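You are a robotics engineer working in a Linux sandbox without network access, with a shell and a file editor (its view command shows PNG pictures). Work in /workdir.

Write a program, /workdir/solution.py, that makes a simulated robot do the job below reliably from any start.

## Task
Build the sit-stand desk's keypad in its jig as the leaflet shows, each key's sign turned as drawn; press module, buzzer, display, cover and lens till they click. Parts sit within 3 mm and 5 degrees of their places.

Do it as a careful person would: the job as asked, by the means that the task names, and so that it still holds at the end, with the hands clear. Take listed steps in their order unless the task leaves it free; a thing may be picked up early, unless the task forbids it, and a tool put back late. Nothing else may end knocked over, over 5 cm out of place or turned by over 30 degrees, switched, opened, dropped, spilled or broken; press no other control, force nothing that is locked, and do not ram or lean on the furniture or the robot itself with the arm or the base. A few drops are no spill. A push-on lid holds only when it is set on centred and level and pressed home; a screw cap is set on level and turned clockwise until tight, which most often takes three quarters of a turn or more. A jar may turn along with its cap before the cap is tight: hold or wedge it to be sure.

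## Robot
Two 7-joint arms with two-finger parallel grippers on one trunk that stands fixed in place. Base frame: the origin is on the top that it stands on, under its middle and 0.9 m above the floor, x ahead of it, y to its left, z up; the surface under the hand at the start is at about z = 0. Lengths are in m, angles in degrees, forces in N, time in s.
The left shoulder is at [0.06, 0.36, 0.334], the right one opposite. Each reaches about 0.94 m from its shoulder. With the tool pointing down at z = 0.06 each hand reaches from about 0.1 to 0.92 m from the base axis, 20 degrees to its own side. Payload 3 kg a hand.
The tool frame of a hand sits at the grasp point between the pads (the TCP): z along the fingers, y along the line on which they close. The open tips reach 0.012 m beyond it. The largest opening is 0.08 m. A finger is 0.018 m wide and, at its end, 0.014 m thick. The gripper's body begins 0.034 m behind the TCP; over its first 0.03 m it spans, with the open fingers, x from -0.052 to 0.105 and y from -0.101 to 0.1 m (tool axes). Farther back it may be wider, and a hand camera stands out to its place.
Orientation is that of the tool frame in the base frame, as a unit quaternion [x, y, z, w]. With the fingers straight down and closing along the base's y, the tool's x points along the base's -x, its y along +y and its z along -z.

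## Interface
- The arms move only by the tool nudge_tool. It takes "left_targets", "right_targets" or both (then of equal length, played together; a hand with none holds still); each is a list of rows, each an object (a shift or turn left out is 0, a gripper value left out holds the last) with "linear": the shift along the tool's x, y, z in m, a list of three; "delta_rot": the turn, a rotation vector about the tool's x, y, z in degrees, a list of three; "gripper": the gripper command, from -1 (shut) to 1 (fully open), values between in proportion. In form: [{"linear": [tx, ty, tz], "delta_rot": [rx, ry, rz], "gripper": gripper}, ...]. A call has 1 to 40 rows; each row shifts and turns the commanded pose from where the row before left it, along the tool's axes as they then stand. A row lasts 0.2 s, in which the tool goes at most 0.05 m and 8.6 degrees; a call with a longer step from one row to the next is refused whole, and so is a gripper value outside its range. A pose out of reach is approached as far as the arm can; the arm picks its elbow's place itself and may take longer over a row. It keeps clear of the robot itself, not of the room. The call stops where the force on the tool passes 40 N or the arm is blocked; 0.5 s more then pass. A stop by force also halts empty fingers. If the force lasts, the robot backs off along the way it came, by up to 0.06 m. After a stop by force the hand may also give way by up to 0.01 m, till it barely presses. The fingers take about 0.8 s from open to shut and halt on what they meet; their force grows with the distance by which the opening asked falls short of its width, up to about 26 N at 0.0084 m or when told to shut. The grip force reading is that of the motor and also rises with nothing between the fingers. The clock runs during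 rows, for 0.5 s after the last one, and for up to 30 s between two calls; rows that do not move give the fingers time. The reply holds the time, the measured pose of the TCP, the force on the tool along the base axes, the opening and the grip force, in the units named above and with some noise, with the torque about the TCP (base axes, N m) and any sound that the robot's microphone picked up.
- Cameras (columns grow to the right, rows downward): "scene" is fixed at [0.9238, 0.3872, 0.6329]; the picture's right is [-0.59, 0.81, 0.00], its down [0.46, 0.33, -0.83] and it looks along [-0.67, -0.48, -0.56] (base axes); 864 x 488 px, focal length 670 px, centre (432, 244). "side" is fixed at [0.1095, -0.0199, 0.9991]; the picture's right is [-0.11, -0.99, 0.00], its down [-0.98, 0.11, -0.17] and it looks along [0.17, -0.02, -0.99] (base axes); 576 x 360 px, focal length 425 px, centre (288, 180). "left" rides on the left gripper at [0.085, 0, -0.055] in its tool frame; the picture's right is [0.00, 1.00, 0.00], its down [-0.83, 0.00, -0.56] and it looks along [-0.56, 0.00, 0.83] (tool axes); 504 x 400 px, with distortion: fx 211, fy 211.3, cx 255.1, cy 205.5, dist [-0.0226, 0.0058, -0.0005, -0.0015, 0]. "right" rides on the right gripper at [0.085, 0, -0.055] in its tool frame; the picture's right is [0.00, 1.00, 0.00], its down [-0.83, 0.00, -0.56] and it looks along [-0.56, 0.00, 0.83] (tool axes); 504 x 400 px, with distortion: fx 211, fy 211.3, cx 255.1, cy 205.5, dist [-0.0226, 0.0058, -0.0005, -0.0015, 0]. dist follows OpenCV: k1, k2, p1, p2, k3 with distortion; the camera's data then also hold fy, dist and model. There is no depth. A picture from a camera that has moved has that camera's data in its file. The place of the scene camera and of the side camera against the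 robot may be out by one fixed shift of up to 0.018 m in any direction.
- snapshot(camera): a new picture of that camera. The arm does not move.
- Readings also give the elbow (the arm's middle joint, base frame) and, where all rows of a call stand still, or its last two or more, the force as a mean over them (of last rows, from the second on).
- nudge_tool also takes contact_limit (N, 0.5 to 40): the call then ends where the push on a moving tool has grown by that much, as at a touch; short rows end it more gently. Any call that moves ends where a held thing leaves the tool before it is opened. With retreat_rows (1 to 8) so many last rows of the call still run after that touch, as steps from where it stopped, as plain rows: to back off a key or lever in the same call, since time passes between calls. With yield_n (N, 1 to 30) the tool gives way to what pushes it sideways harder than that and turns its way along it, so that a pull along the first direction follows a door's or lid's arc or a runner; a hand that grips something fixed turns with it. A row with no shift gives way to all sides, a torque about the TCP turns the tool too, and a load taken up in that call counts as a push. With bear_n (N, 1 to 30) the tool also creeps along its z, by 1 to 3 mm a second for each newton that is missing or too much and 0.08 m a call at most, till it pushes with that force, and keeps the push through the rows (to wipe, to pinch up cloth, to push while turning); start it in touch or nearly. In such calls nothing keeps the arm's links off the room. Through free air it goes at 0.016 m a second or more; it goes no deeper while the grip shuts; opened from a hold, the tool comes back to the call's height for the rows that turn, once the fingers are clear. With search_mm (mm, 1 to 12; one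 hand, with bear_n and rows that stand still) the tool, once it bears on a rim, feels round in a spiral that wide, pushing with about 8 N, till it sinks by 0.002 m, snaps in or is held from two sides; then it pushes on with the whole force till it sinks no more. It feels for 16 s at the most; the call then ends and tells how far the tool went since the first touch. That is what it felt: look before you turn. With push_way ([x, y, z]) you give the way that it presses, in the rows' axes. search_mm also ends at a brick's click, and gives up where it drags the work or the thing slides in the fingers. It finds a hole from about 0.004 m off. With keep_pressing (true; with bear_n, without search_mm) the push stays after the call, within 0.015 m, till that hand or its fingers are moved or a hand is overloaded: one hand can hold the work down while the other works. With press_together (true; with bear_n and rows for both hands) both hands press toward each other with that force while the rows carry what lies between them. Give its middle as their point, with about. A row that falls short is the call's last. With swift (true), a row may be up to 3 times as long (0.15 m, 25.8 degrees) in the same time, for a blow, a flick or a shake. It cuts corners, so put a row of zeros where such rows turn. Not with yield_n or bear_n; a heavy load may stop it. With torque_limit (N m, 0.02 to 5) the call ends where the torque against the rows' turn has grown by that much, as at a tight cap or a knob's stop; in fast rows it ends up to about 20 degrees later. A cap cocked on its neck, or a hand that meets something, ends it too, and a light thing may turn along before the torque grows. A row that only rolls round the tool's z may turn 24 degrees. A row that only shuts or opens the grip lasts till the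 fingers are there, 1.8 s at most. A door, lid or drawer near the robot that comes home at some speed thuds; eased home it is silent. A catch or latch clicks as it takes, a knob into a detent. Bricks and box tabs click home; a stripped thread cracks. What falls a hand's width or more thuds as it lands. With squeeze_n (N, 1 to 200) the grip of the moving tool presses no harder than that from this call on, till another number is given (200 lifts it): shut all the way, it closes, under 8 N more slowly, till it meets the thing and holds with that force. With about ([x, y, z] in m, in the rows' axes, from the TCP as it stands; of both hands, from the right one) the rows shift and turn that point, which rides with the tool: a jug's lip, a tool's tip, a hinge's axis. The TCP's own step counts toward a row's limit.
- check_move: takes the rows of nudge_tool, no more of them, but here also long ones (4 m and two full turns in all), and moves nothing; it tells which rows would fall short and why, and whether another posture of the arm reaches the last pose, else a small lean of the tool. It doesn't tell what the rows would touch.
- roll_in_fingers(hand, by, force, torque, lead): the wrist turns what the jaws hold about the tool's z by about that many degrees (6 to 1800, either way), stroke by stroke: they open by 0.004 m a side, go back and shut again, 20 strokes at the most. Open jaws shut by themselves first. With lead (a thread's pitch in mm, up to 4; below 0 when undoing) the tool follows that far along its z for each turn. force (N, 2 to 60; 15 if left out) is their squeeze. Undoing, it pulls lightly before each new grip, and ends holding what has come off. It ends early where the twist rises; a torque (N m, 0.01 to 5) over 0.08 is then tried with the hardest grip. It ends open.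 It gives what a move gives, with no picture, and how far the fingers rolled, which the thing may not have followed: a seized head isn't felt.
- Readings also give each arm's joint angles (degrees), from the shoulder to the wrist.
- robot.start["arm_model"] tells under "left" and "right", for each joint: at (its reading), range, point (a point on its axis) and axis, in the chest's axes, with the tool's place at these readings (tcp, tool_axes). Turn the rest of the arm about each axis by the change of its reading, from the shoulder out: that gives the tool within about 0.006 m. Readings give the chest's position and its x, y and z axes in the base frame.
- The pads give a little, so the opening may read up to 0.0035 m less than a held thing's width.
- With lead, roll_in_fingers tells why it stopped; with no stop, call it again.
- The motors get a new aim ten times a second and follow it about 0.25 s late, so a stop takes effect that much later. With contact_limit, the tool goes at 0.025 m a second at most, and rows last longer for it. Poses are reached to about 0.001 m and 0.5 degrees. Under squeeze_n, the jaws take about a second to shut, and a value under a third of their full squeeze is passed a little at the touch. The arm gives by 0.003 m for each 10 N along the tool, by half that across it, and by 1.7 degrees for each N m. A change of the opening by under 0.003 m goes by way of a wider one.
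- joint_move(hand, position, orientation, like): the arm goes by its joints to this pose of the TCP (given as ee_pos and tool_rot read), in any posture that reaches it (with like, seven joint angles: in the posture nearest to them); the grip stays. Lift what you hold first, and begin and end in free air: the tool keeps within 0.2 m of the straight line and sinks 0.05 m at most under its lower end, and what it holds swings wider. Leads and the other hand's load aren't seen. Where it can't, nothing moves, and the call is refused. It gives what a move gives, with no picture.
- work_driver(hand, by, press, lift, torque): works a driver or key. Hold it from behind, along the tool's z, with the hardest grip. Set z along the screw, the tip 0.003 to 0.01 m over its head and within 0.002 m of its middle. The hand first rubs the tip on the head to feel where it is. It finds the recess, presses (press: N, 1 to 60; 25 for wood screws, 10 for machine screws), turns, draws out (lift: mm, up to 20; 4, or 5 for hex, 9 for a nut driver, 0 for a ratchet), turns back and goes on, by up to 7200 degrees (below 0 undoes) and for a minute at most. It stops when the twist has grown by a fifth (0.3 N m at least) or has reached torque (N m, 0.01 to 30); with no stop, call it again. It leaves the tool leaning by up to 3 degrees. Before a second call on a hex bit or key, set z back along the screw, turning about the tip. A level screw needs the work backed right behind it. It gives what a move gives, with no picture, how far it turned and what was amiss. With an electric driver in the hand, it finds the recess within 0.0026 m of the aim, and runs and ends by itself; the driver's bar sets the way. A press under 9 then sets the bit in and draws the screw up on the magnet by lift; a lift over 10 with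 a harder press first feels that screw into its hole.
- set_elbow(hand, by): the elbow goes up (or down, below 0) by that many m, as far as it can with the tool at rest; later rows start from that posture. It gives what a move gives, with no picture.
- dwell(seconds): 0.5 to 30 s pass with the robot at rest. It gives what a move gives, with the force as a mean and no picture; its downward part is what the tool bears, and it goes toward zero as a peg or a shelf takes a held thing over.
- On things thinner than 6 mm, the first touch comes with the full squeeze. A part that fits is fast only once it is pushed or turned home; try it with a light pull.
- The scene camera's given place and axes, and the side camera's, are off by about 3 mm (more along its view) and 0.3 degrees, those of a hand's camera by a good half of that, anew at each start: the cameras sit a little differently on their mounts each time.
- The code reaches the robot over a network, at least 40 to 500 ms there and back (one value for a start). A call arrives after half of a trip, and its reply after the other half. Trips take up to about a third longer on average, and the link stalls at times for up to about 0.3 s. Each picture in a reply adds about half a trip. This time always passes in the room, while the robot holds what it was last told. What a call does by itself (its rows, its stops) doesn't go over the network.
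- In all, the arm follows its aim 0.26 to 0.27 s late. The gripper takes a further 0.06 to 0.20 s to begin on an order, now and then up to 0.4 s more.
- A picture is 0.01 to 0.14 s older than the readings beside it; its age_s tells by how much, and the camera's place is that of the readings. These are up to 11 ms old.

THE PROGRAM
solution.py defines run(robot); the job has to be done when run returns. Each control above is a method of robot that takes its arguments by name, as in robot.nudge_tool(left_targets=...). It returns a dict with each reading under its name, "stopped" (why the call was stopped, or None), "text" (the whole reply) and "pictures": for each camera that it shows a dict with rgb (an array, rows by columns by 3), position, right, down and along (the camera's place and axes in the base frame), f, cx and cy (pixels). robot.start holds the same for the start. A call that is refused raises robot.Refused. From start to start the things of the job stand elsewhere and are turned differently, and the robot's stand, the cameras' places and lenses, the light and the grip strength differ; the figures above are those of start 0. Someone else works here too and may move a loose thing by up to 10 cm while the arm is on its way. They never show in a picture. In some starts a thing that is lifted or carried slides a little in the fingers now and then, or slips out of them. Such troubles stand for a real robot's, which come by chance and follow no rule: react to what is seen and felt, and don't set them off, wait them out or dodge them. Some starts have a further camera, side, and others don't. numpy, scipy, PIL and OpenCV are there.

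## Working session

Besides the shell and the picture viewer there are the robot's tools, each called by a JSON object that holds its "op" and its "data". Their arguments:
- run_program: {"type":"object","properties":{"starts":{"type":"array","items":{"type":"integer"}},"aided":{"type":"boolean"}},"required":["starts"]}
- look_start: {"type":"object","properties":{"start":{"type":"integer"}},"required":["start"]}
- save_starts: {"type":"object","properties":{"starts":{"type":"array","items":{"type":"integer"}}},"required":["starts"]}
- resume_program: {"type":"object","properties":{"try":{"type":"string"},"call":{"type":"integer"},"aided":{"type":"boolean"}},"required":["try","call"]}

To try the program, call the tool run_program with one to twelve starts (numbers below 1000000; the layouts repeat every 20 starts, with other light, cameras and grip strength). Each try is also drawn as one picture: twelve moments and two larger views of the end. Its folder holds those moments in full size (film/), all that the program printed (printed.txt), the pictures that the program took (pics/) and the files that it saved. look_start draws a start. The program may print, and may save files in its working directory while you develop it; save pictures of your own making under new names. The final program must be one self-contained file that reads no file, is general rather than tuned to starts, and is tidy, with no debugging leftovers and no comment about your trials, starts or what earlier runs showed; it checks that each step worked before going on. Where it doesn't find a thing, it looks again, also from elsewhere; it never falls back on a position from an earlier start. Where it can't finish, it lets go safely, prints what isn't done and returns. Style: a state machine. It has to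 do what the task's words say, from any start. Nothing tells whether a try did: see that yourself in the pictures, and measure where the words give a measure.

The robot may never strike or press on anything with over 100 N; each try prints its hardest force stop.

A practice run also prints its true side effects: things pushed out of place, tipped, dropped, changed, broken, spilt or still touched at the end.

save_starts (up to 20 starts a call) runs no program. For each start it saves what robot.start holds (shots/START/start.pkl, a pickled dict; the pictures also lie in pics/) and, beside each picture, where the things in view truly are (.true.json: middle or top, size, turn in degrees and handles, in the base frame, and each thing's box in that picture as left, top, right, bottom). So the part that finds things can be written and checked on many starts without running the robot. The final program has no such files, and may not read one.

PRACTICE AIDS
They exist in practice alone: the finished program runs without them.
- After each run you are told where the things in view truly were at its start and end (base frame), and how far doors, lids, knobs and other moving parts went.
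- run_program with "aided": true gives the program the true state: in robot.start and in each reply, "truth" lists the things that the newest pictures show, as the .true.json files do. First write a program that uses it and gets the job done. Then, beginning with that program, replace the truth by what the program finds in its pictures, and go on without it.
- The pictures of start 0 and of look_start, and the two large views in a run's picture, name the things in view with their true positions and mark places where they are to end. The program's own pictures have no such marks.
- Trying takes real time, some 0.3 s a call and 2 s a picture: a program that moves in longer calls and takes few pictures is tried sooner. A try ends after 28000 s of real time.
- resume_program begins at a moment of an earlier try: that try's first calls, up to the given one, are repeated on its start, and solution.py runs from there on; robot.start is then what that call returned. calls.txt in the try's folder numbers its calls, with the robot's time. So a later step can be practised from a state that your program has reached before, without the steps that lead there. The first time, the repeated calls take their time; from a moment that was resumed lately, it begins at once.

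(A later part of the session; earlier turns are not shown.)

{"op": "run_program", "data": {"starts": [10,30,50,70,90,110,13,33,53,73,44,64], "aided": true}}

```text
start 10: the program ran to its end; ended at 478 s after 362 calls; force stops 0; side effects: none; picture: runs/033_start10/film.png
truly, at the start (base frame, m): circuit board middle [0.38, 0.235, 0.019], turned -90.0 degrees; key dome middle [0.434, 0.077, 0.005], turned 59.0 degrees; key dome middle [0.358, 0.379, 0.013], turned -106.0 degrees; key dome middle [0.27, 0.033, 0.013], turned -2.0 degrees; key dome middle [0.326, 0.267, 0.013], turned -58.0 degrees; key frame middle [0.29, 0.135, 0.013], turned -90.0 degrees; arrow keycap middle [0.225, -0.174, 0.016], turned 89.0 degrees; arrow keycap middle [0.273, -0.265, 0.008], turned 151.0 degrees; sit keycap middle [0.212, -0.22, 0.013], turned 99.0 degrees; stand keycap middle [0.264, -0.085, 0.016], turned -15.0 degrees; radio module middle [0.182, 0.342, 0.013], turned 139.0 degrees; buzzer middle [0.157, 0.397, 0.013], turned 131.0 degrees; height display middle [0.167, 0.246, 0.013], turned 105.0 degrees; keypad cover middle [0.388, -0.169, 0.015], turned -75.0 degrees; display lens middle [0.29, -0.162, 0.019], turned -90.0 degrees; spray bottle trigger middle [0.617, 0.383, 0.225], turned to -0.0 degrees (shut 0.0, open 20.0)
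truly, at the end (base frame, m): circuit board middle [0.201, 0.1, 0.017], turned -90.0 degrees; key dome middle [0.434, 0.077, 0.005], turned 59.0 degrees; key dome middle [0.358, 0.379, 0.013], turned -107.0 degrees; key dome middle [0.27, 0.033, 0.013], turned -2.0 degrees; key dome middle [0.326, 0.267, 0.013], turned -58.0 degrees; key frame middle [0.29, 0.135, 0.013], turned -90.0 degrees; arrow keycap middle [0.225, -0.174, 0.016], turned 89.0 degrees; arrow keycap middle [0.273, -0.265, 0.008], turned 151.0 degrees; sit keycap middle [0.212, -0.221, 0.013], turned 99.0 degrees; stand keycap middle [0.264, -0.085, 0.016], turned -16.0 degrees; radio module middle [0.187, 0.189, 0.021], turned 89.0 degrees; buzzer middle [0.187, 0.157, 0.021], turned 40.0 degrees; height display middle [0.211, 0.168, 0.021], turned 90.0 degrees; keypad cover middle [0.388, -0.169, 0.015], turned -75.0 degrees; display lens middle [0.29, -0.162, 0.019], turned -90.0 degrees; blue microfibre cloth middle [0.559, -0.4, 0.009]
truly, parts that move: spray bottle trigger turns from 0 (shut) to 20 (open) degrees: -0 at the start, -0 to -0 on the way, -0 at the end
Not done: key dome, key dome, key dome, key dome, key frame, arrow key, arrow key, sit key, stand key, cover,

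start 30: the program ran to its end; ended at 591 s after 385 calls; force stops 0; side effects: none; picture: runs/033_start30/film.png
truly, at the start (base frame, m): circuit board middle [0.38, 0.235, 0.019], turned -90.0 degrees; key dome middle [0.434, 0.077, 0.005], turned 59.0 degrees; key dome middle [0.358, 0.379, 0.013], turned -106.0 degrees; key dome middle [0.27, 0.033, 0.013], turned -2.0 degrees; key dome middle [0.326, 0.267, 0.013], turned -58.0 degrees; key frame middle [0.29, 0.135, 0.013], turned -90.0 degrees; arrow keycap middle [0.225, -0.174, 0.016], turned 89.0 degrees; arrow keycap middle [0.273, -0.265, 0.008], turned 151.0 degrees; sit keycap middle [0.212, -0.22, 0.013], turned 99.0 degrees; stand keycap middle [0.264, -0.085, 0.016], turned -15.0 degrees; radio module middle [0.182, 0.342, 0.013], turned 139.0 degrees; buzzer middle [0.157, 0.397, 0.013], turned 131.0 degrees; height display middle [0.167, 0.246, 0.013], turned 105.0 degrees; keypad cover middle [0.388, -0.169, 0.015], turned -75.0 degrees; display lens middle [0.29, -0.162, 0.019], turned -90.0 degrees; spray bottle trigger middle [0.617, 0.383, 0.225], turned to -0.0 degrees (shut 0.0, open 20.0)
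truly, at the end (base frame, m): circuit board middle [0.201, 0.101, 0.017], turned -90.0 degrees; key dome middle [0.434, 0.077, 0.005], turned 59.0 degrees; key dome middle [0.358, 0.379, 0.013], turned -106.0 degrees; key dome middle [0.27, 0.033, 0.013], turned -2.0 degrees; key dome middle [0.326, 0.267, 0.013], turned -58.0 degrees; key frame middle [0.29, 0.135, 0.013], turned -90.0 degrees; arrow keycap middle [0.225, -0.174, 0.016], turned 89.0 degrees; arrow keycap middle [0.273, -0.265, 0.008], turned 151.0 degrees; sit keycap middle [0.213, -0.221, 0.013], turned 99.0 degrees; stand keycap middle [0.264, -0.085, 0.016], turned -16.0 degrees; radio module middle [0.186, 0.19, 0.021], turned 89.0 degrees; buzzer middle [0.186, 0.158, 0.021], turned 36.0 degrees; height display middle [0.211, 0.169, 0.021], turned 90.0 degrees; keypad cover middle [0.388, -0.169, 0.015], turned -75.0 degrees; display lens middle [0.29, -0.162, 0.019], turned -90.0 degrees; blue microfibre cloth middle [0.559, -0.4, 0.009]
truly, parts that move: spray bottle trigger turns from 0 (shut) to 20 (open) degrees: -0 at the start, -0 to -0 on the way, -0 at the end
radio module: it has slid in the fingers
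Not done: key dome, key dome, key dome, key dome, key frame, arrow key, arrow key, sit key, stand key, cover,

start 50: the program ran to its end; ended at 618 s after 360 calls; force stops 0; side effects: none; picture: runs/033_start50/film.png
truly, at the start (base frame, m): circuit board middle [0.38, 0.235, 0.019], turned -90.0 degrees; key dome middle [0.434, 0.077, 0.005], turned 59.0 degrees; key dome middle [0.358, 0.379, 0.013], turned -106.0 degrees; key dome middle [0.27, 0.033, 0.013], turned -2.0 degrees; key dome middle [0.326, 0.267, 0.013], turned -58.0 degrees; key frame middle [0.29, 0.135, 0.013], turned -90.0 degrees; arrow keycap middle [0.225, -0.174, 0.016], turned 89.0 degrees; arrow keycap middle [0.273, -0.265, 0.008], turned 151.0 degrees; sit keycap middle [0.212, -0.22, 0.013], turned 99.0 degrees; stand keycap middle [0.264, -0.085, 0.016], turned -15.0 degrees; radio module middle [0.182, 0.342, 0.013], turned 139.0 degrees; buzzer middle [0.157, 0.397, 0.013], turned 131.0 degrees; height display middle [0.167, 0.246, 0.013], turned 105.0 degrees; keypad cover middle [0.388, -0.169, 0.015], turned -75.0 degrees; display lens middle [0.29, -0.162, 0.019], turned -90.0 degrees; spray bottle trigger middle [0.617, 0.383, 0.225], turned to -0.0 degrees (shut 0.0, open 20.0)
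truly, at the end (base frame, m): circuit board middle [0.201, 0.101, 0.017], turned -90.0 degrees; key dome middle [0.434, 0.077, 0.005], turned 59.0 degrees; key dome middle [0.358, 0.379, 0.013], turned -106.0 degrees; key dome middle [0.27, 0.033, 0.013], turned -2.0 degrees; key dome middle [0.326, 0.267, 0.013], turned -58.0 degrees; key frame middle [0.29, 0.135, 0.013], turned -90.0 degrees; arrow keycap middle [0.225, -0.174, 0.016], turned 89.0 degrees; arrow keycap middle [0.273, -0.265, 0.008], turned 151.0 degrees; sit keycap middle [0.213, -0.221, 0.013], turned 99.0 degrees; stand keycap middle [0.264, -0.085, 0.016], turned -16.0 degrees; radio module middle [0.187, 0.19, 0.021], turned 90.0 degrees; buzzer middle [0.186, 0.158, 0.021], turned 35.0 degrees; height display middle [0.211, 0.169, 0.021], turned 90.0 degrees; keypad cover middle [0.388, -0.169, 0.015], turned -75.0 degrees; display lens middle [0.29, -0.162, 0.019], turned -90.0 degrees; blue microfibre cloth middle [0.559, -0.4, 0.009]
truly, parts that move: spray bottle trigger turns from 0 (shut) to 20 (open) degrees: -0 at the start, -0 to -0 on the way, -0 at the end
Not done: key dome, key dome, key dome, key dome, key frame, arrow key, arrow key, sit key, stand key, cover,

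start 70: the program ran to its end; ended at 620 s after 365 calls; force stops 0; side effects: none; picture: runs/033_start70/film.png
truly, at the start (base frame, m): circuit board middle [0.38, 0.235, 0.019], turned -90.0 degrees; key dome middle [0.434, 0.077, 0.005], turned 59.0 degrees; key dome middle [0.358, 0.379, 0.013], turned -106.0 degrees; key dome middle [0.27, 0.033, 0.013], turned -2.0 degrees; key dome middle [0.326, 0.267, 0.013], turned -58.0 degrees; key frame middle [0.29, 0.135, 0.013], turned -90.0 degrees; arrow keycap middle [0.225, -0.174, 0.016], turned 89.0 degrees; arrow keycap middle [0.273, -0.265, 0.008], turned 151.0 degrees; sit keycap middle [0.212, -0.22, 0.013], turned 99.0 degrees; stand keycap middle [0.264, -0.085, 0.016], turned -15.0 degrees; radio module middle [0.182, 0.342, 0.013], turned 139.0 degrees; buzzer middle [0.157, 0.397, 0.013], turned 131.0 degrees; height display middle [0.167, 0.246, 0.013], turned 105.0 degrees; keypad cover middle [0.388, -0.169, 0.015], turned -75.0 degrees; display lens middle [0.29, -0.162, 0.019], turned -90.0 degrees; spray bottle trigger middle [0.617, 0.383, 0.225], turned to -0.0 degrees (shut 0.0, open 20.0)
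truly, at the end (base frame, m): circuit board middle [0.201, 0.101, 0.017], turned -90.0 degrees; key dome middle [0.434, 0.077, 0.005], turned 59.0 degrees; key dome middle [0.358, 0.379, 0.013], turned -106.0 degrees; key dome middle [0.27, 0.033, 0.013], turned -2.0 degrees; key dome middle [0.326, 0.267, 0.013], turned -58.0 degrees; key frame middle [0.29, 0.135, 0.013], turned -90.0 degrees; arrow keycap middle [0.225, -0.174, 0.016], turned 89.0 degrees; arrow keycap middle [0.273, -0.265, 0.008], turned 151.0 degrees; sit keycap middle [0.213, -0.221, 0.013], turned 99.0 degrees; stand keycap middle [0.264, -0.085, 0.016], turned -16.0 degrees; radio module middle [0.187, 0.19, 0.021], turned 90.0 degrees; buzzer middle [0.186, 0.158, 0.021], turned 39.0 degrees; height display middle [0.211, 0.169, 0.021], turned 90.0 degrees; keypad cover middle [0.388, -0.169, 0.015], turned -75.0 degrees; display lens middle [0.29, -0.162, 0.019], turned -90.0 degrees; blue microfibre cloth middle [0.559, -0.4, 0.009]
truly, parts that move: spray bottle trigger turns from 0 (shut) to 20 (open) degrees: -0 at the start, -0 to -0 on the way, -0 at the end
Not done: key dome, key dome, key dome, key dome, key frame, arrow key, arrow key, sit key, stand key, cover,

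start 90: the program ran to its end; ended at 619 s after 507 calls; force stops 0; side effects: none; picture: runs/033_start90/film.png
truly, at the start (base frame, m): circuit board middle [0.38, 0.235, 0.019], turned -90.0 degrees; key dome middle [0.434, 0.077, 0.005], turned 59.0 degrees; key dome middle [0.358, 0.379, 0.013], turned -106.0 degrees; key dome middle [0.27, 0.033, 0.013], turned -2.0 degrees; key dome middle [0.326, 0.267, 0.013], turned -58.0 degrees; key frame middle [0.29, 0.135, 0.013], turned -90.0 degrees; arrow keycap middle [0.225, -0.174, 0.016], turned 89.0 degrees; arrow keycap middle [0.273, -0.265, 0.008], turned 151.0 degrees; sit keycap middle [0.212, -0.22, 0.013], turned 99.0 degrees; stand keycap middle [0.264, -0.085, 0.016], turned -15.0 degrees; radio module middle [0.182, 0.342, 0.013], turned 139.0 degrees; buzzer middle [0.157, 0.397, 0.013], turned 131.0 degrees; height display middle [0.167, 0.246, 0.013], turned 105.0 degrees; keypad cover middle [0.388, -0.169, 0.015], turned -75.0 degrees; display lens middle [0.29, -0.162, 0.019], turned -90.0 degrees; spray bottle trigger middle [0.617, 0.383, 0.225], turned to -0.0 degrees (shut 0.0, open 20.0)
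truly, at the end (base frame, m): circuit board middle [0.201, 0.101, 0.017], turned -90.0 degrees; key dome middle [0.434, 0.077, 0.005], turned 59.0 degrees; key dome middle [0.358, 0.379, 0.013], turned -107.0 degrees; key dome middle [0.27, 0.033, 0.013], turned -2.0 degrees; key dome middle [0.326, 0.267, 0.013], turned -58.0 degrees; key frame middle [0.29, 0.135, 0.013], turned -90.0 degrees; arrow keycap middle [0.225, -0.174, 0.016], turned 89.0 degrees; arrow keycap middle [0.273, -0.265, 0.008], turned 151.0 degrees; sit keycap middle [0.213, -0.221, 0.013], turned 99.0 degrees; stand keycap middle [0.264, -0.085, 0.016], turned -16.0 degrees; radio module middle [0.187, 0.19, 0.021], turned -90.0 degrees; buzzer middle [0.187, 0.158, 0.021], turned 36.0 degrees; height display middle [0.211, 0.169, 0.021], turned 90.0 degrees; keypad cover middle [0.388, -0.169, 0.015], turned -75.0 degrees; display lens middle [0.29, -0.162, 0.019], turned -90.0 degrees; sponge middle [0.38, 0.56, 0.016]
truly, parts that move: spray bottle trigger turns from 0 (shut) to 20 (open) degrees: -0 at the start, -0 to -0 on the way, -0 at the end
Preparing: the jig cannot be measured
circuit board: stopped in row 4 (right hand): the held thing left the tool; the commanded pose is now the meas
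Not done: key dome, key dome, key dome, key dome, key frame, arrow key, arrow key, sit key, stand key, cover,

start 110: the program ran to its end; ended at 782 s after 450 calls; force stops 0; side effects: none; picture: runs/033_start110/film.png
truly, at the start (base frame, m): circuit board middle [0.38, 0.235, 0.019], turned -90.0 degrees; key dome middle [0.434, 0.077, 0.005], turned 59.0 degrees; key dome middle [0.358, 0.379, 0.013], turned -106.0 degrees; key dome middle [0.27, 0.033, 0.013], turned -2.0 degrees; key dome middle [0.326, 0.267, 0.013], turned -58.0 degrees; key frame middle [0.29, 0.135, 0.013], turned -90.0 degrees; arrow keycap middle [0.225, -0.174, 0.016], turned 89.0 degrees; arrow keycap middle [0.273, -0.265, 0.008], turned 151.0 degrees; sit keycap middle [0.212, -0.22, 0.013], turned 99.0 degrees; stand keycap middle [0.264, -0.085, 0.016], turned -15.0 degrees; radio module middle [0.182, 0.342, 0.013], turned 139.0 degrees; buzzer middle [0.157, 0.397, 0.013], turned 131.0 degrees; height display middle [0.167, 0.246, 0.013], turned 105.0 degrees; keypad cover middle [0.388, -0.169, 0.015], turned -75.0 degrees; display lens middle [0.29, -0.162, 0.019], turned -90.0 degrees; spray bottle trigger middle [0.617, 0.383, 0.225], turned to -0.0 degrees (shut 0.0, open 20.0)
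truly, at the end (base frame, m): circuit board middle [0.199, 0.099, 0.017], turned -90.0 degrees; key dome middle [0.434, 0.077, 0.005], turned 59.0 degrees; key dome middle [0.358, 0.379, 0.013], turned -106.0 degrees; key dome middle [0.27, 0.033, 0.013], turned -2.0 degrees; key dome middle [0.326, 0.267, 0.013], turned -58.0 degrees; key frame middle [0.29, 0.135, 0.013], turned -90.0 degrees; arrow keycap middle [0.225, -0.174, 0.016], turned 89.0 degrees; arrow keycap middle [0.273, -0.265, 0.008], turned 151.0 degrees; sit keycap middle [0.212, -0.221, 0.013], turned 99.0 degrees; stand keycap middle [0.264, -0.085, 0.016], turned -15.0 degrees; radio module middle [0.185, 0.188, 0.021], turned -90.0 degrees; buzzer middle [0.117, 0.404, 0.005], turned 68.0 degrees; height display middle [0.167, 0.246, 0.013], turned 105.0 degrees; keypad cover middle [0.388, -0.169, 0.015], turned -75.0 degrees; display lens middle [0.29, -0.162, 0.019], turned -90.0 degrees; sponge middle [0.38, 0.56, 0.016]
truly, parts that move: spray bottle trigger turns from 0 (shut) to 20 (open) degrees: -0 at the start, -0 to -0 on the way, -0 at the end
buzzer: the fingers did not close on it
buzzer: there is no way to take it
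buzzer: there is no way to take it
buzzer: there is no way to take it
buzzer: there is no way to take it
Not done: buzzer, display, key dome, key dome, key dome, key dome, key frame, arrow key, arrow key, sit key, s

start 13: the program ran to its end; ended at 479 s after 357 calls; force stops 0; side effects: none; picture: runs/033_start13/film.png
truly, at the start (base frame, m): circuit board middle [0.38, 0.285, 0.019], turned -90.0 degrees; key dome middle [0.122, 0.063, 0.005], turned -59.0 degrees; key dome middle [0.17, 0.444, 0.013], turned 48.0 degrees; key dome middle [0.12, 0.113, 0.005], turned -105.0 degrees; key dome middle [0.182, 0.351, 0.013], turned -90.0 degrees; key frame middle [0.29, 0.185, 0.013], turned -90.0 degrees; arrow keycap middle [0.375, 0.156, 0.016], turned -84.0 degrees; arrow keycap middle [0.244, -0.129, 0.016], turned 54.0 degrees; sit keycap middle [0.206, 0.004, 0.016], turned 116.0 degrees; stand keycap middle [0.191, -0.096, 0.016], turned -15.0 degrees; radio module middle [0.156, 0.299, 0.013], turned -146.0 degrees; buzzer middle [0.225, 0.354, 0.013], turned -75.0 degrees; height display middle [0.301, 0.453, 0.013], turned 128.0 degrees; keypad cover middle [0.38, 0.015, 0.015], turned -90.0 degrees; display lens middle [0.29, -0.112, 0.019], turned -90.0 degrees; spray bottle trigger middle [0.613, 0.467, 0.225], turned to -0.0 degrees (shut 0.0, open 20.0)
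truly, at the end (base frame, m): circuit board middle [0.201, 0.149, 0.017], turned -90.0 degrees; key dome middle [0.122, 0.063, 0.005], turned -59.0 degrees; key dome middle [0.17, 0.444, 0.013], turned 48.0 degrees; key dome middle [0.12, 0.113, 0.005], turned -105.0 degrees; key frame middle [0.29, 0.185, 0.013], turned -90.0 degrees; arrow keycap middle [0.375, 0.156, 0.016], turned -84.0 degrees; arrow keycap middle [0.244, -0.129, 0.016], turned 54.0 degrees; sit keycap middle [0.206, 0.004, 0.016], turned 116.0 degrees; stand keycap middle [0.191, -0.096, 0.016], turned -15.0 degrees; radio module middle [0.187, 0.238, 0.021], turned -90.0 degrees; buzzer middle [0.187, 0.206, 0.021], turned -122.0 degrees; height display middle [0.211, 0.217, 0.021], turned 89.0 degrees; keypad cover middle [0.38, 0.015, 0.015], turned -90.0 degrees; display lens middle [0.29, -0.112, 0.019], turned -90.0 degrees; sponge middle [0.38, 0.61, 0.016]; spray bottle middle [0.604, 0.503, 0.135], turned 104.0 degrees
truly, parts that move: spray bottle trigger turns from 0 (shut) to 20 (open) degrees: -0 at the start, -0 to -0 on the way, -0 at the end
Not done: key dome, key dome, key dome, key dome, key frame, arrow key, arrow key, sit key, stand key, cover,

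start 33: the program ran to its end; ended at 561 s after 370 calls; force stops 0; side effects: none; picture: runs/033_start33/film.png
truly, at the start (base frame, m): circuit board middle [0.38, 0.285, 0.019], turned -90.0 degrees; key dome middle [0.122, 0.063, 0.005], turned -59.0 degrees; key dome middle [0.17, 0.444, 0.013], turned 48.0 degrees; key dome middle [0.12, 0.113, 0.005], turned -105.0 degrees; key dome middle [0.182, 0.351, 0.013], turned -90.0 degrees; key frame middle [0.29, 0.185, 0.013], turned -90.0 degrees; arrow keycap middle [0.375, 0.156, 0.016], turned -84.0 degrees; arrow keycap middle [0.244, -0.129, 0.016], turned 54.0 degrees; sit keycap middle [0.206, 0.004, 0.016], turned 116.0 degrees; stand keycap middle [0.191, -0.096, 0.016], turned -15.0 degrees; radio module middle [0.156, 0.299, 0.013], turned -146.0 degrees; buzzer middle [0.225, 0.354, 0.013], turned -75.0 degrees; height display middle [0.301, 0.453, 0.013], turned 128.0 degrees; keypad cover middle [0.38, 0.015, 0.015], turned -90.0 degrees; display lens middle [0.29, -0.112, 0.019], turned -90.0 degrees; keypad leaflet middle [0.583, 0.145, 0.133], turned -101.0 degrees
truly, at the end (base frame, m): circuit board middle [0.201, 0.15, 0.017], turned -90.0 degrees; key dome middle [0.122, 0.063, 0.005], turned -59.0 degrees; key dome middle [0.17, 0.444, 0.013], turned 48.0 degrees; key dome middle [0.12, 0.113, 0.005], turned -105.0 degrees; key dome middle [0.182, 0.351, 0.013], turned -90.0 degrees; key frame middle [0.29, 0.185, 0.013], turned -90.0 degrees; arrow keycap middle [0.375, 0.156, 0.016], turned -84.0 degrees; arrow keycap middle [0.244, -0.129, 0.016], turned 54.0 degrees; sit keycap middle [0.206, 0.004, 0.016], turned 116.0 degrees; stand keycap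 middle [0.191, -0.096, 0.016], turned -15.0 degrees; radio module middle [0.187, 0.239, 0.021], turned 89.0 degrees; buzzer middle [0.187, 0.207, 0.021], turned -121.0 degrees; height display middle [0.211, 0.218, 0.021], turned 90.0 degrees; keypad cover middle [0.38, 0.015, 0.015], turned -90.0 degrees; display lens middle [0.29, -0.112, 0.019], turned -90.0 degrees; sponge middle [0.38, 0.61, 0.016]
truly, parts that move: spray bottle trigger turns from 0 (shut) to 20 (open) degrees: -0 at the start, -0 to -0 on the way, -0 at the end
Not done: key dome, key dome, key dome, key dome, key frame, arrow key, arrow key, sit key, stand key, cover,

start 53: the program ran to its end; ended at 1020 s after 561 calls; force stops 0; side effects: none; picture: runs/033_start53/film.png
truly, at the start (base frame, m): circuit board middle [0.38, 0.285, 0.019], turned -90.0 degrees; key dome middle [0.122, 0.063, 0.005], turned -59.0 degrees; key dome middle [0.17, 0.444, 0.013], turned 48.0 degrees; key dome middle [0.12, 0.113, 0.005], turned -105.0 degrees; key dome middle [0.182, 0.351, 0.013], turned -90.0 degrees; key frame middle [0.29, 0.185, 0.013], turned -90.0 degrees; arrow keycap middle [0.375, 0.156, 0.016], turned -84.0 degrees; arrow keycap middle [0.244, -0.129, 0.016], turned 54.0 degrees; sit keycap middle [0.206, 0.004, 0.016], turned 116.0 degrees; stand keycap middle [0.191, -0.096, 0.016], turned -15.0 degrees; radio module middle [0.156, 0.299, 0.013], turned -146.0 degrees; buzzer middle [0.225, 0.354, 0.013], turned -75.0 degrees; height display middle [0.301, 0.453, 0.013], turned 128.0 degrees; keypad cover middle [0.38, 0.015, 0.015], turned -90.0 degrees; display lens middle [0.29, -0.112, 0.019], turned -90.0 degrees; keypad leaflet middle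 [0.583, 0.145, 0.133], turned -101.0 degrees
truly, at the end (base frame, m): circuit board middle [0.2, 0.151, 0.017], turned -90.0 degrees; key dome middle [0.122, 0.063, 0.005], turned -59.0 degrees; key dome middle [0.17, 0.444, 0.013], turned 48.0 degrees; key dome middle [0.12, 0.113, 0.005], turned -105.0 degrees; key dome middle [0.297, 0.04, 0.013], turned 154.0 degrees; key frame middle [0.29, 0.185, 0.013], turned -90.0 degrees; arrow keycap middle [0.375, 0.156, 0.016], turned -84.0 degrees; arrow keycap middle [0.244, -0.129, 0.016], turned 54.0 degrees; sit keycap middle [0.206, 0.004, 0.016], turned 116.0 degrees; stand keycap middle [0.191, -0.096, 0.016], turned -15.0 degrees; radio module middle [0.186, 0.24, 0.021], turned 90.0 degrees; buzzer middle [0.186, 0.208, 0.021], turned -121.0 degrees; height display middle [0.21, 0.219, 0.021], turned 90.0 degrees; keypad cover middle [0.38, 0.015, 0.015], turned -90.0 degrees; display lens middle [0.29, -0.112, 0.019], turned -90.0 degrees; sponge middle [0.38, 0.61, 0.016]
truly, parts that move: spray bottle trigger turns from 0 (shut) to 20 (open) degrees: -0 at the start, -0 to -0 on the way, -0 at the end
radio module: there is no way to take it
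radio module: the fingers did not close on it
Not done: key dome, key dome, key dome, key dome, key frame, arrow key, arrow key, sit key, stand key, cover,

start 73: the program ran to its end; ended at 1231 s after 666 calls; force stops 0; side effects: none; picture: runs/033_start73/film.png
truly, at the start (base frame, m): circuit board middle [0.38, 0.285, 0.019], turned -90.0 degrees; key dome middle [0.122, 0.063, 0.005], turned -59.0 degrees; key dome middle [0.17, 0.444, 0.013], turned 48.0 degrees; key dome middle [0.12, 0.113, 0.005], turned -105.0 degrees; key dome middle [0.182, 0.351, 0.013], turned -90.0 degrees; key frame middle [0.29, 0.185, 0.013], turned -90.0 degrees; arrow keycap middle [0.375, 0.156, 0.016], turned -84.0 degrees; arrow keycap middle [0.244, -0.129, 0.016], turned 54.0 degrees; sit keycap middle [0.206, 0.004, 0.016], turned 116.0 degrees; stand keycap middle [0.191, -0.096, 0.016], turned -15.0 degrees; radio module middle [0.156, 0.299, 0.013], turned -146.0 degrees; buzzer middle [0.225, 0.354, 0.013], turned -75.0 degrees; height display middle [0.301, 0.453, 0.013], turned 128.0 degrees; keypad cover middle [0.38, 0.015, 0.015], turned -90.0 degrees; display lens middle [0.29, -0.112, 0.019], turned -90.0 degrees; keypad leaflet middle [0.583, 0.145, 0.133], turned -101.0 degrees
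truly, at the end (base frame, m): circuit board middle [0.201, 0.15, 0.017], turned -90.0 degrees; key dome middle [0.122, 0.063, 0.005], turned -59.0 degrees; key dome middle [0.17, 0.444, 0.013], turned 48.0 degrees; key dome middle [0.12, 0.113, 0.005], turned -105.0 degrees; key dome middle [0.296, 0.04, 0.013], turned 150.0 degrees; key frame middle [0.265, -0.04, 0.013], turned 0.0 degrees; arrow keycap middle [0.375, 0.156, 0.016], turned -84.0 degrees; arrow keycap middle [0.244, -0.129, 0.016], turned 54.0 degrees; sit keycap middle [0.206, 0.004, 0.016], turned 116.0 degrees; stand keycap middle [0.191, -0.096, 0.016], turned -15.0 degrees; radio module middle [0.186, 0.239, 0.021], turned -91.0 degrees; height display middle [0.211, 0.218, 0.021], turned 90.0 degrees; keypad cover middle [0.38, 0.015, 0.015], turned -90.0 degrees; display lens middle [0.29, -0.112, 0.019], turned -90.0 degrees; sponge middle [0.38, 0.61, 0.016]; spray bottle middle [0.604, 0.503, 0.135], turned 104.0 degrees
truly, parts that move: spray bottle trigger turns from 0 (shut) to 20 (open) degrees: -0 at the start, -0 to -0 on the way, -0 at the end
radio module: the fingers did not close on it
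radio module: there is no way to take it
radio module: there is no way to take it
Not done: key dome, key dome, key dome, key dome, key frame, arrow key, arrow key, sit key, stand key, cover,

start 44: the program ran to its end; ended at 718 s after 462 calls; force stops 0; side effects: none; picture: runs/033_start44/film.png
truly, at the start (base frame, m): circuit board middle [0.43, 0.185, 0.019], turned -90.0 degrees; key dome middle [0.485, 0.055, 0.005], turned 66.0 degrees; key dome middle [0.328, 0.373, 0.008], turned 175.0 degrees; key dome middle [0.311, 0.316, 0.013], turned 12.0 degrees; key dome middle [0.199, 0.191, 0.013], turned 62.0 degrees; key frame middle [0.339, 0.051, 0.013], turned 113.0 degrees; arrow keycap middle [0.277, -0.365, 0.008], turned -51.0 degrees; arrow keycap middle [0.358, -0.072, 0.016], turned -56.0 degrees; sit keycap middle [0.332, -0.144, 0.016], turned -178.0 degrees; stand keycap middle [0.27, -0.274, 0.013], turned -121.0 degrees; radio module middle [0.309, 0.175, 0.013], turned -16.0 degrees; buzzer middle [0.494, 0.127, 0.005], turned -168.0 degrees; height display middle [0.372, 0.369, 0.011], turned -94.0 degrees; keypad cover middle [0.443, -0.096, 0.015], turned 89.0 degrees; display lens middle [0.34, -0.212, 0.019], turned -90.0 degrees; spray bottle trigger middle [0.742, 0.386, 0.225], turned to -0.0 degrees (shut 0.0, open 20.0)
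truly, at the end (base frame, m): circuit board middle [0.251, 0.051, 0.017], turned -90.0 degrees; key dome middle [0.485, 0.055, 0.005], turned 66.0 degrees; key dome middle [0.328, 0.373, 0.008], turned 175.0 degrees; key dome middle [0.311, 0.316, 0.013], turned 12.0 degrees; key dome middle [0.199, 0.191, 0.013], turned 62.0 degrees; key frame middle [0.339, 0.051, 0.013], turned 113.0 degrees; arrow keycap middle [0.277, -0.365, 0.008], turned -51.0 degrees; arrow keycap middle [0.358, -0.072, 0.016], turned -56.0 degrees; sit keycap middle [0.332, -0.144, 0.016], turned -177.0 degrees; stand keycap middle [0.27, -0.274, 0.013], turned -121.0 degrees; radio module middle [0.237, 0.14, 0.021], turned -91.0 degrees; buzzer middle [0.237, 0.108, 0.021], turned 79.0 degrees; height display middle [0.261, 0.119, 0.021], turned -90.0 degrees; keypad cover middle [0.443, -0.096, 0.015], turned 89.0 degrees; display lens middle [0.34, -0.212, 0.019], turned -90.0 degrees; sponge middle [0.43, 0.51, 0.016]
truly, parts that move: spray bottle trigger turns from 0 (shut) to 20 (open) degrees: -0 at the start, -0 to -0 on the way, -0 at the end
Not done: key dome, key dome, key dome, key dome, key frame, arrow key, arrow key, sit key, stand key, cover,

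start 64: the program ran to its end; ended at 541 s after 404 calls; force stops 0; side effects: none; picture: runs/033_start64/film.png
truly, at the start (base frame, m): circuit board middle [0.43, 0.185, 0.019], turned -90.0 degrees; key dome middle [0.485, 0.055, 0.005], turned 66.0 degrees; key dome middle [0.328, 0.373, 0.008], turned 175.0 degrees; key dome middle [0.311, 0.316, 0.013], turned 12.0 degrees; key dome middle [0.199, 0.191, 0.013], turned 62.0 degrees; key frame middle [0.339, 0.051, 0.013], turned 113.0 degrees; arrow keycap middle [0.277, -0.365, 0.008], turned -51.0 degrees; arrow keycap middle [0.358, -0.072, 0.016], turned -56.0 degrees; sit keycap middle [0.332, -0.144, 0.016], turned -178.0 degrees; stand keycap middle [0.27, -0.274, 0.013], turned -121.0 degrees; radio module middle [0.309, 0.175, 0.013], turned -16.0 degrees; buzzer middle [0.494, 0.127, 0.005], turned -168.0 degrees; height display middle [0.372, 0.369, 0.011], turned -94.0 degrees; keypad cover middle [0.443, -0.096, 0.015], turned 89.0 degrees; display lens middle [0.34, -0.212, 0.019], turned -90.0 degrees; spray bottle trigger middle [0.742, 0.386, 0.225], turned to -0.0 degrees (shut 0.0, open 20.0)
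truly, at the end (base frame, m): circuit board middle [0.25, 0.051, 0.017], turned -90.0 degrees; key dome middle [0.485, 0.055, 0.005], turned 66.0 degrees; key dome middle [0.328, 0.373, 0.008], turned 175.0 degrees; key dome middle [0.311, 0.316, 0.013], turned 12.0 degrees; key dome middle [0.199, 0.191, 0.013], turned 62.0 degrees; key frame middle [0.339, 0.051, 0.013], turned 113.0 degrees; arrow keycap middle [0.277, -0.365, 0.008], turned -51.0 degrees; arrow keycap middle [0.358, -0.072, 0.016], turned -56.0 degrees; sit keycap middle [0.332, -0.144, 0.016], turned -178.0 degrees; stand keycap middle [0.27, -0.274, 0.013], turned -121.0 degrees; radio module middle [0.236, 0.14, 0.021], turned -90.0 degrees; buzzer middle [0.235, 0.108, 0.021], turned -72.0 degrees; height display middle [0.26, 0.119, 0.021], turned 90.0 degrees; keypad cover middle [0.443, -0.096, 0.015], turned 89.0 degrees; display lens middle [0.34, -0.212, 0.019], turned -90.0 degrees; sponge middle [0.43, 0.51, 0.016]
truly, parts that move: spray bottle trigger turns from 0 (shut) to 20 (open) degrees: -0 at the start, -0 to -0 on the way, -0 at the end
buzzer: the fingers did not close on it
Not done: key dome, key dome, key dome, key dome, key frame, arrow key, arrow key, sit key, stand key, cover,
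```

```bash
cd /workdir; for s in 110 50 10; do echo == $s; grep -n "" runs/033_start$s/log.txt | awk '/NEXT_STEP.*radio module/{f=1} /LAY_DOWN|RECONSIDER/{if(f)exit} f' | cut -c1-150 | grep -v "CHOOSE\|INSPECT\|NEXT"; done; for s in 53 73; do echo == $s; grep -n "" runs/033_start$s/log.txt | awk '/NEXT_STEP.*circuit board/{f=1} /NEXT_STEP.*radio/{exit} f' | cut -c1-140 | grep -v "CHOOSE\|INSPECT\|NEXT\|settle\|check\]\|feel True" | head -48; done
```

```text
== 110
94:   plan left buzzer shift cost 2.4 open 32 grasp 161.25 405.16 24.47 -22.77 53.28 23.14
96:   measure buzzer 157.36 397.18 8.96 -0.00 0.00 0.01 0.72 moved 0.4 2
98:   plan left buzzer shift cost -0.1 open 32 grasp 161.65 405.01 24.60 -22.53 53.26 22.93
99:PICK #247 t=406.6 cpu=85 left buzzer
100:   feel True  {'limit': 4, 'step': 0.004} 165.60 407.30 29.90 -22.74 53.40 22.83 [-1.0, -0.3, 0.1]
101:   settle [0.4, -0.3, 0.5] 0.2
102:   feel True  {'limit': 4} 162.10 404.30 24.20 -22.34 53.47 22.95 [-0.6, 0.3, -0.4]
103:   settle [0.4, 0.6, -0.1] 0.2
104:   closed 0.1
105:PRINT buzzer: the fingers did not close on it
106:RECOVER #256 t=434.5 cpu=85 left buzzer
== 50
90:   plan left buzzer shift cost 2.8 open 33 grasp 159.93 406.56 24.53 -22.23 52.40 22.99
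92:   measure buzzer 157.20 397.09 8.97 -0.00 0.00 0.01 0.74 moved 1.2 2
94:   plan left buzzer shift cost 0.0 open 32 grasp 161.20 405.12 24.57 -23.07 52.08 23.89
95:PICK #238 t=418.4 cpu=87 left buzzer
96:   feel True  {'limit': 4, 'step': 0.004} 167.80 407.80 27.80 -23.10 52.01 23.90 [0.5, -0.3, -0.8]
97:   settle [-0.1, 0.2, 0.4] 0.2
98:   feel True  {'limit': 4} 161.00 404.70 24.60 -22.93 51.90 23.87 [0.5, 0.8, 0.7]
99:   closed 10.7
100:   feel True  {'limit': 8, 'step': 0.004} 167.00 407.00 35.80 -23.10 52.25 24.05 [0.0, -0.2, 1.1]
== 10
92:   plan left buzzer shift cost 2.4 open 20 grasp 162.90 400.93 24.48 -27.00 50.97 27.92
94:   measure buzzer 157.42 397.43 9.11 -0.00 -0.00 0.01 0.74 moved 0.8 2
96:   plan left buzzer shift cost -0.2 open 20 grasp 163.52 400.85 24.56 -27.39 50.66 28.40
97:PICK #239 t=321.8 cpu=91 left buzzer
98:   feel True  {'limit': 4, 'step': 0.004} 167.20 406.20 28.70 -27.63 50.62 28.42 [-0.5, 0.3, -0.1]
99:   settle [-0.3, 0.1, -0.0] 0.3
100:   feel True  {'limit': 4} 163.60 400.70 24.30 -27.67 50.58 28.55 [0.1, -0.9, 0.4]
101:   closed 10.5
102:   feel True  {'limit': 8, 'step': 0.004} 168.80 403.70 35.90 -27.19 50.43 28.64 [-0.4, 0.0, -0.7]
== 53
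50:   plan right radio module shift cost 5.0 open 78 grasp 183.49 302.21 26.77 42.76 18.90 -66.16
54:   measure radio module 155.99 298.93 9.27 -0.00 -0.00 33.94 0.59 moved 0.5 2
64:   plan left key dome shift cost 3.3 open 30 grasp 186.29 351.16 24.46 0.00 49.00 -0.00
66:   measure key dome 182.19 350.84 9.51 0.00 0.00 -0.00 0.78 moved 0.9 2
68:   plan left key dome shift cost 0.9 open 30 grasp 187.08 350.84 24.56 0.00 49.00 -0.00
69:PICK #187 t=345.2 cpu=149 left radio module
73:   closed 14.0
75:LAY_DOWN #195 t=388.0 cpu=149 left radio module
77:   feel False  {'step': 0.001} 294.50 35.60 25.20 41.58 -23.78 -119.86 [-0.1, -0.7, 0.6]
79:   plan left radio module shift cost 3.1 open 80 grasp 184.06 302.88 27.05 42.62 20.02 -64.84
81:   measure radio module 156.07 298.74 9.33 -0.00 -0.00 34.14 0.83 moved 0.2 2
89:   plan left radio module shift cost 4.9 open 80 grasp 173.98 317.46 26.83 25.44 46.38 -28.74
91:   measure radio module 156.23 298.77 9.37 -0.00 0.00 33.15 0.78 moved 0.2 2
99:RECONSIDER #235 t=492.6 cpu=228 right radio module
100:PRINT radio module: there is no way to take it
101:   [239 set_e] right hand out of reach, approached as far as the arm can: row 1
102:   unwound right 300.30 -619.50 197.50 0.23 0.12 0.23 [-163.0, 50.0, 110.0, 158.0, -56.0, 60.0, -7.0] -> 379.90 -150.10 300.20 0.00 0.11
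103:SEARCH #240 t=525.0 cpu=228 right radio module
104:   found radio module 156.03 299.06 9.01 -0.00 -0.00 34.09 0.60
106:   plan left radio module shift cost 5.8 open 79 grasp 172.41 318.05 26.50 25.74 46.40 -29.02
108:   measure radio module 156.30 298.64 9.06 -0.00 0.00 33.76 0.77 moved 0.5 2
109:PICK #258 t=578.8 cpu=262 left radio module
117:   closed 0.0
118:PRINT radio module: the fingers did not close on it
119:RECOVER #270 t=599.7 cpu=262 left radio module
123:   plan right radio module shift cost 3.5 open 80 grasp 184.28 300.71 25.16 22.52 9.96 113.85
125:   measure radio module 156.30 298.64 9.06 -0.00 0.00 33.76 0.77 moved 0.0 2
127:SEARCH #283 t=633.1 cpu=278 right radio module
129:SEARCH #283 t=633.1 cpu=278 right radio module
130:   found radio module 157.48 314.93 9.30 -0.00 -0.00 48.89 0.84
132:   plan left radio module shift cost 2.4 open 80 grasp 181.71 329.67 27.11 35.18 40.63 -40.89
134:   measure radio module 158.09 314.73 9.29 -0.00 -0.00 48.79 0.77 moved 0.6 2
136:   plan left radio module shift cost 0.4 open 80 grasp 182.08 329.60 27.08 34.47 40.90 -40.12
137:PICK #366 t=727.0 cpu=315 left radio module
141:   closed 16.9
143:LAY_DOWN #374 t=759.7 cpu=315 left radio module
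145:   feel False  {'step': 0.001} 276.90 -26.50 27.70 43.22 -25.13 -119.91 [0.4, 1.1, 1.7]
147:   plan right radio module direct cost 2.8 open 26 grasp 281.70 -18.20 25.19 -3.33 1.69 149.98
149:   measure radio module 281.56 -17.69 8.33 0.18 2.21 -30.07 0.65 moved 2.0 2
151:   plan right radio module direct cost 0.5 open 26 grasp 282.16 -17.74 23.82 0.18 2.21 149.93
152:PICK #395 t=796.9 cpu=316 right radio module
157:   closed 10.7
159:CARRY #404 t=811.2 cpu=316 right radio module
160:   inhand [-0.2, -0.0, -0.7] [-0.0, 0.4, 0.0] 0.77 38
161:   inhand [-0.4, -0.0, -0.6] [0.0, -0.0, 0.0] 0.82 38
162:   guide circuit board -0.65 -0.59 -0.81 -0.00 -0.00 0.05
163:INSERT #407 t=814.5 cpu=316 right radio module
165:   [412 nudge] heard: snap
== 73
50:   plan right radio module shift cost 4.0 open 79 grasp 185.56 301.73 24.15 19.67 11.54 120.39
52:   measure radio module 156.10 298.90 9.08 0.00 0.00 34.89 0.72 moved 0.3 2
57:   plan right radio module shift cost 4.6 open 80 grasp 184.66 302.06 26.46 42.46 18.81 -66.10
59:   measure radio module 156.35 298.80 9.12 0.00 0.00 33.04 0.55 moved 0.3 2
69:   plan left key dome shift cost 3.2 open 30 grasp 186.81 350.95 24.40 0.00 49.00 -0.00
71:   measure key dome 182.24 351.30 9.39 0.00 0.00 -0.01 0.70 moved 0.5 2
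72:PICK #194 t=347.1 cpu=136 left radio module
80:   closed 13.8
82:LAY_DOWN #206 t=363.7 cpu=137 left radio module
84:   feel False  {'step': 0.001} 292.60 35.20 25.30 41.58 -24.03 -119.86 [0.1, -0.8, 0.5]
86:   plan left radio module shift cost 5.4 open 80 grasp 174.73 317.43 26.07 25.21 46.00 -28.72
88:   measure radio module 156.65 299.09 9.19 -0.00 0.00 33.49 0.66 moved 0.4 2
94:   plan left radio module shift cost 3.5 open 79 grasp 174.81 317.68 26.83 25.67 46.56 -28.86
96:   measure radio module 156.47 299.13 9.25 -0.00 0.00 33.15 0.69 moved 0.2 2
104:   plan right key frame shift cost 1.4 open 18 grasp 290.13 184.90 24.59 0.00 -0.00 0.02
106:   measure key frame 290.05 185.28 8.83 -0.00 -0.00 89.73 0.88 moved 0.5 2
107:PICK #253 t=508.2 cpu=227 right radio module
112:   closed 6.8
114:LAY_DOWN #262 t=520.6 cpu=227 right radio module
116:   feel False  {'step': 0.001} 264.80 -40.20 23.60 -0.08 -0.08 89.84 [-0.8, -1.1, 1.3]
118:   plan right radio module shift cost 2.5 open 80 grasp 184.67 300.68 25.17 22.34 9.79 113.67
120:   measure radio module 156.19 298.88 8.98 0.00 0.00 33.31 0.73 moved 0.5 2
124:   plan right radio module shift cost 4.2 open 79 grasp 182.23 307.97 24.43 20.86 19.11 132.50
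126:   measure radio module 155.78 299.19 8.89 0.00 0.00 34.72 0.68 moved 0.5 2
129:   plan left radio module shift cost 5.3 open 80 grasp 174.32 317.95 26.27 25.77 46.04 -29.24
131:   measure radio module 156.36 299.17 9.00 -0.00 0.00 33.46 0.66 moved 0.6 2
132:PICK #303 t=653.7 cpu=306 left radio module
140:   closed 0.2
141:PRINT radio module: the fingers did not close on it
142:RECOVER #315 t=673.6 cpu=306 left radio module
146:   plan right radio module shift cost 5.0 open 80 grasp 182.46 308.74 24.57 21.03 19.13 132.28
148:   measure radio module 156.36 299.17 9.00 -0.00 0.00 33.46 0.66 moved 0.0 2
150:SEARCH #328 t=707.2 cpu=323 right radio module
152:SEARCH #328 t=707.2 cpu=323 right radio module
157:   found radio module 158.08 313.33 9.14 -0.00 0.00 50.00 0.69
159:   plan left radio module shift cost 2.1 open 77 grasp 181.08 327.13 27.00 34.39 40.98 -40.01
161:   measure radio module 158.42 313.61 9.21 -0.00 0.00 50.21 0.76 moved 0.4 2
169:RECONSIDER #422 t=818.9 cpu=375 right radio module
170:PRINT radio module: there is no way to take it
171:   [426 set_e] right hand out of reach, approached as far as the arm can: row 1
172:   unwound right 299.80 -618.70 201.00 -0.23 -0.11 0.11 [-70.0, -23.0, 26.0, 163.0, 16.0, 39.0, -59.0] -> 380.40 -149.90 299.80 0.11 0.1
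173:SEARCH #427 t=843.2 cpu=375 right radio module
174:   found radio module 157.87 313.87 8.97 -0.00 0.00 50.71 0.52
178:   plan right radio module shift cost 4.1 open 76 grasp 180.59 327.33 26.71 34.22 41.01 -39.84
180:   measure radio module 158.14 313.50 8.99 -0.00 0.00 49.92 0.60 moved 0.5 2
186:RECONSIDER #454 t=916.5 cpu=422 right radio module
187:PRINT radio module: there is no way to take it
188:   [458 set_e] right hand out of reach, approached as far as the arm can: row 1
```

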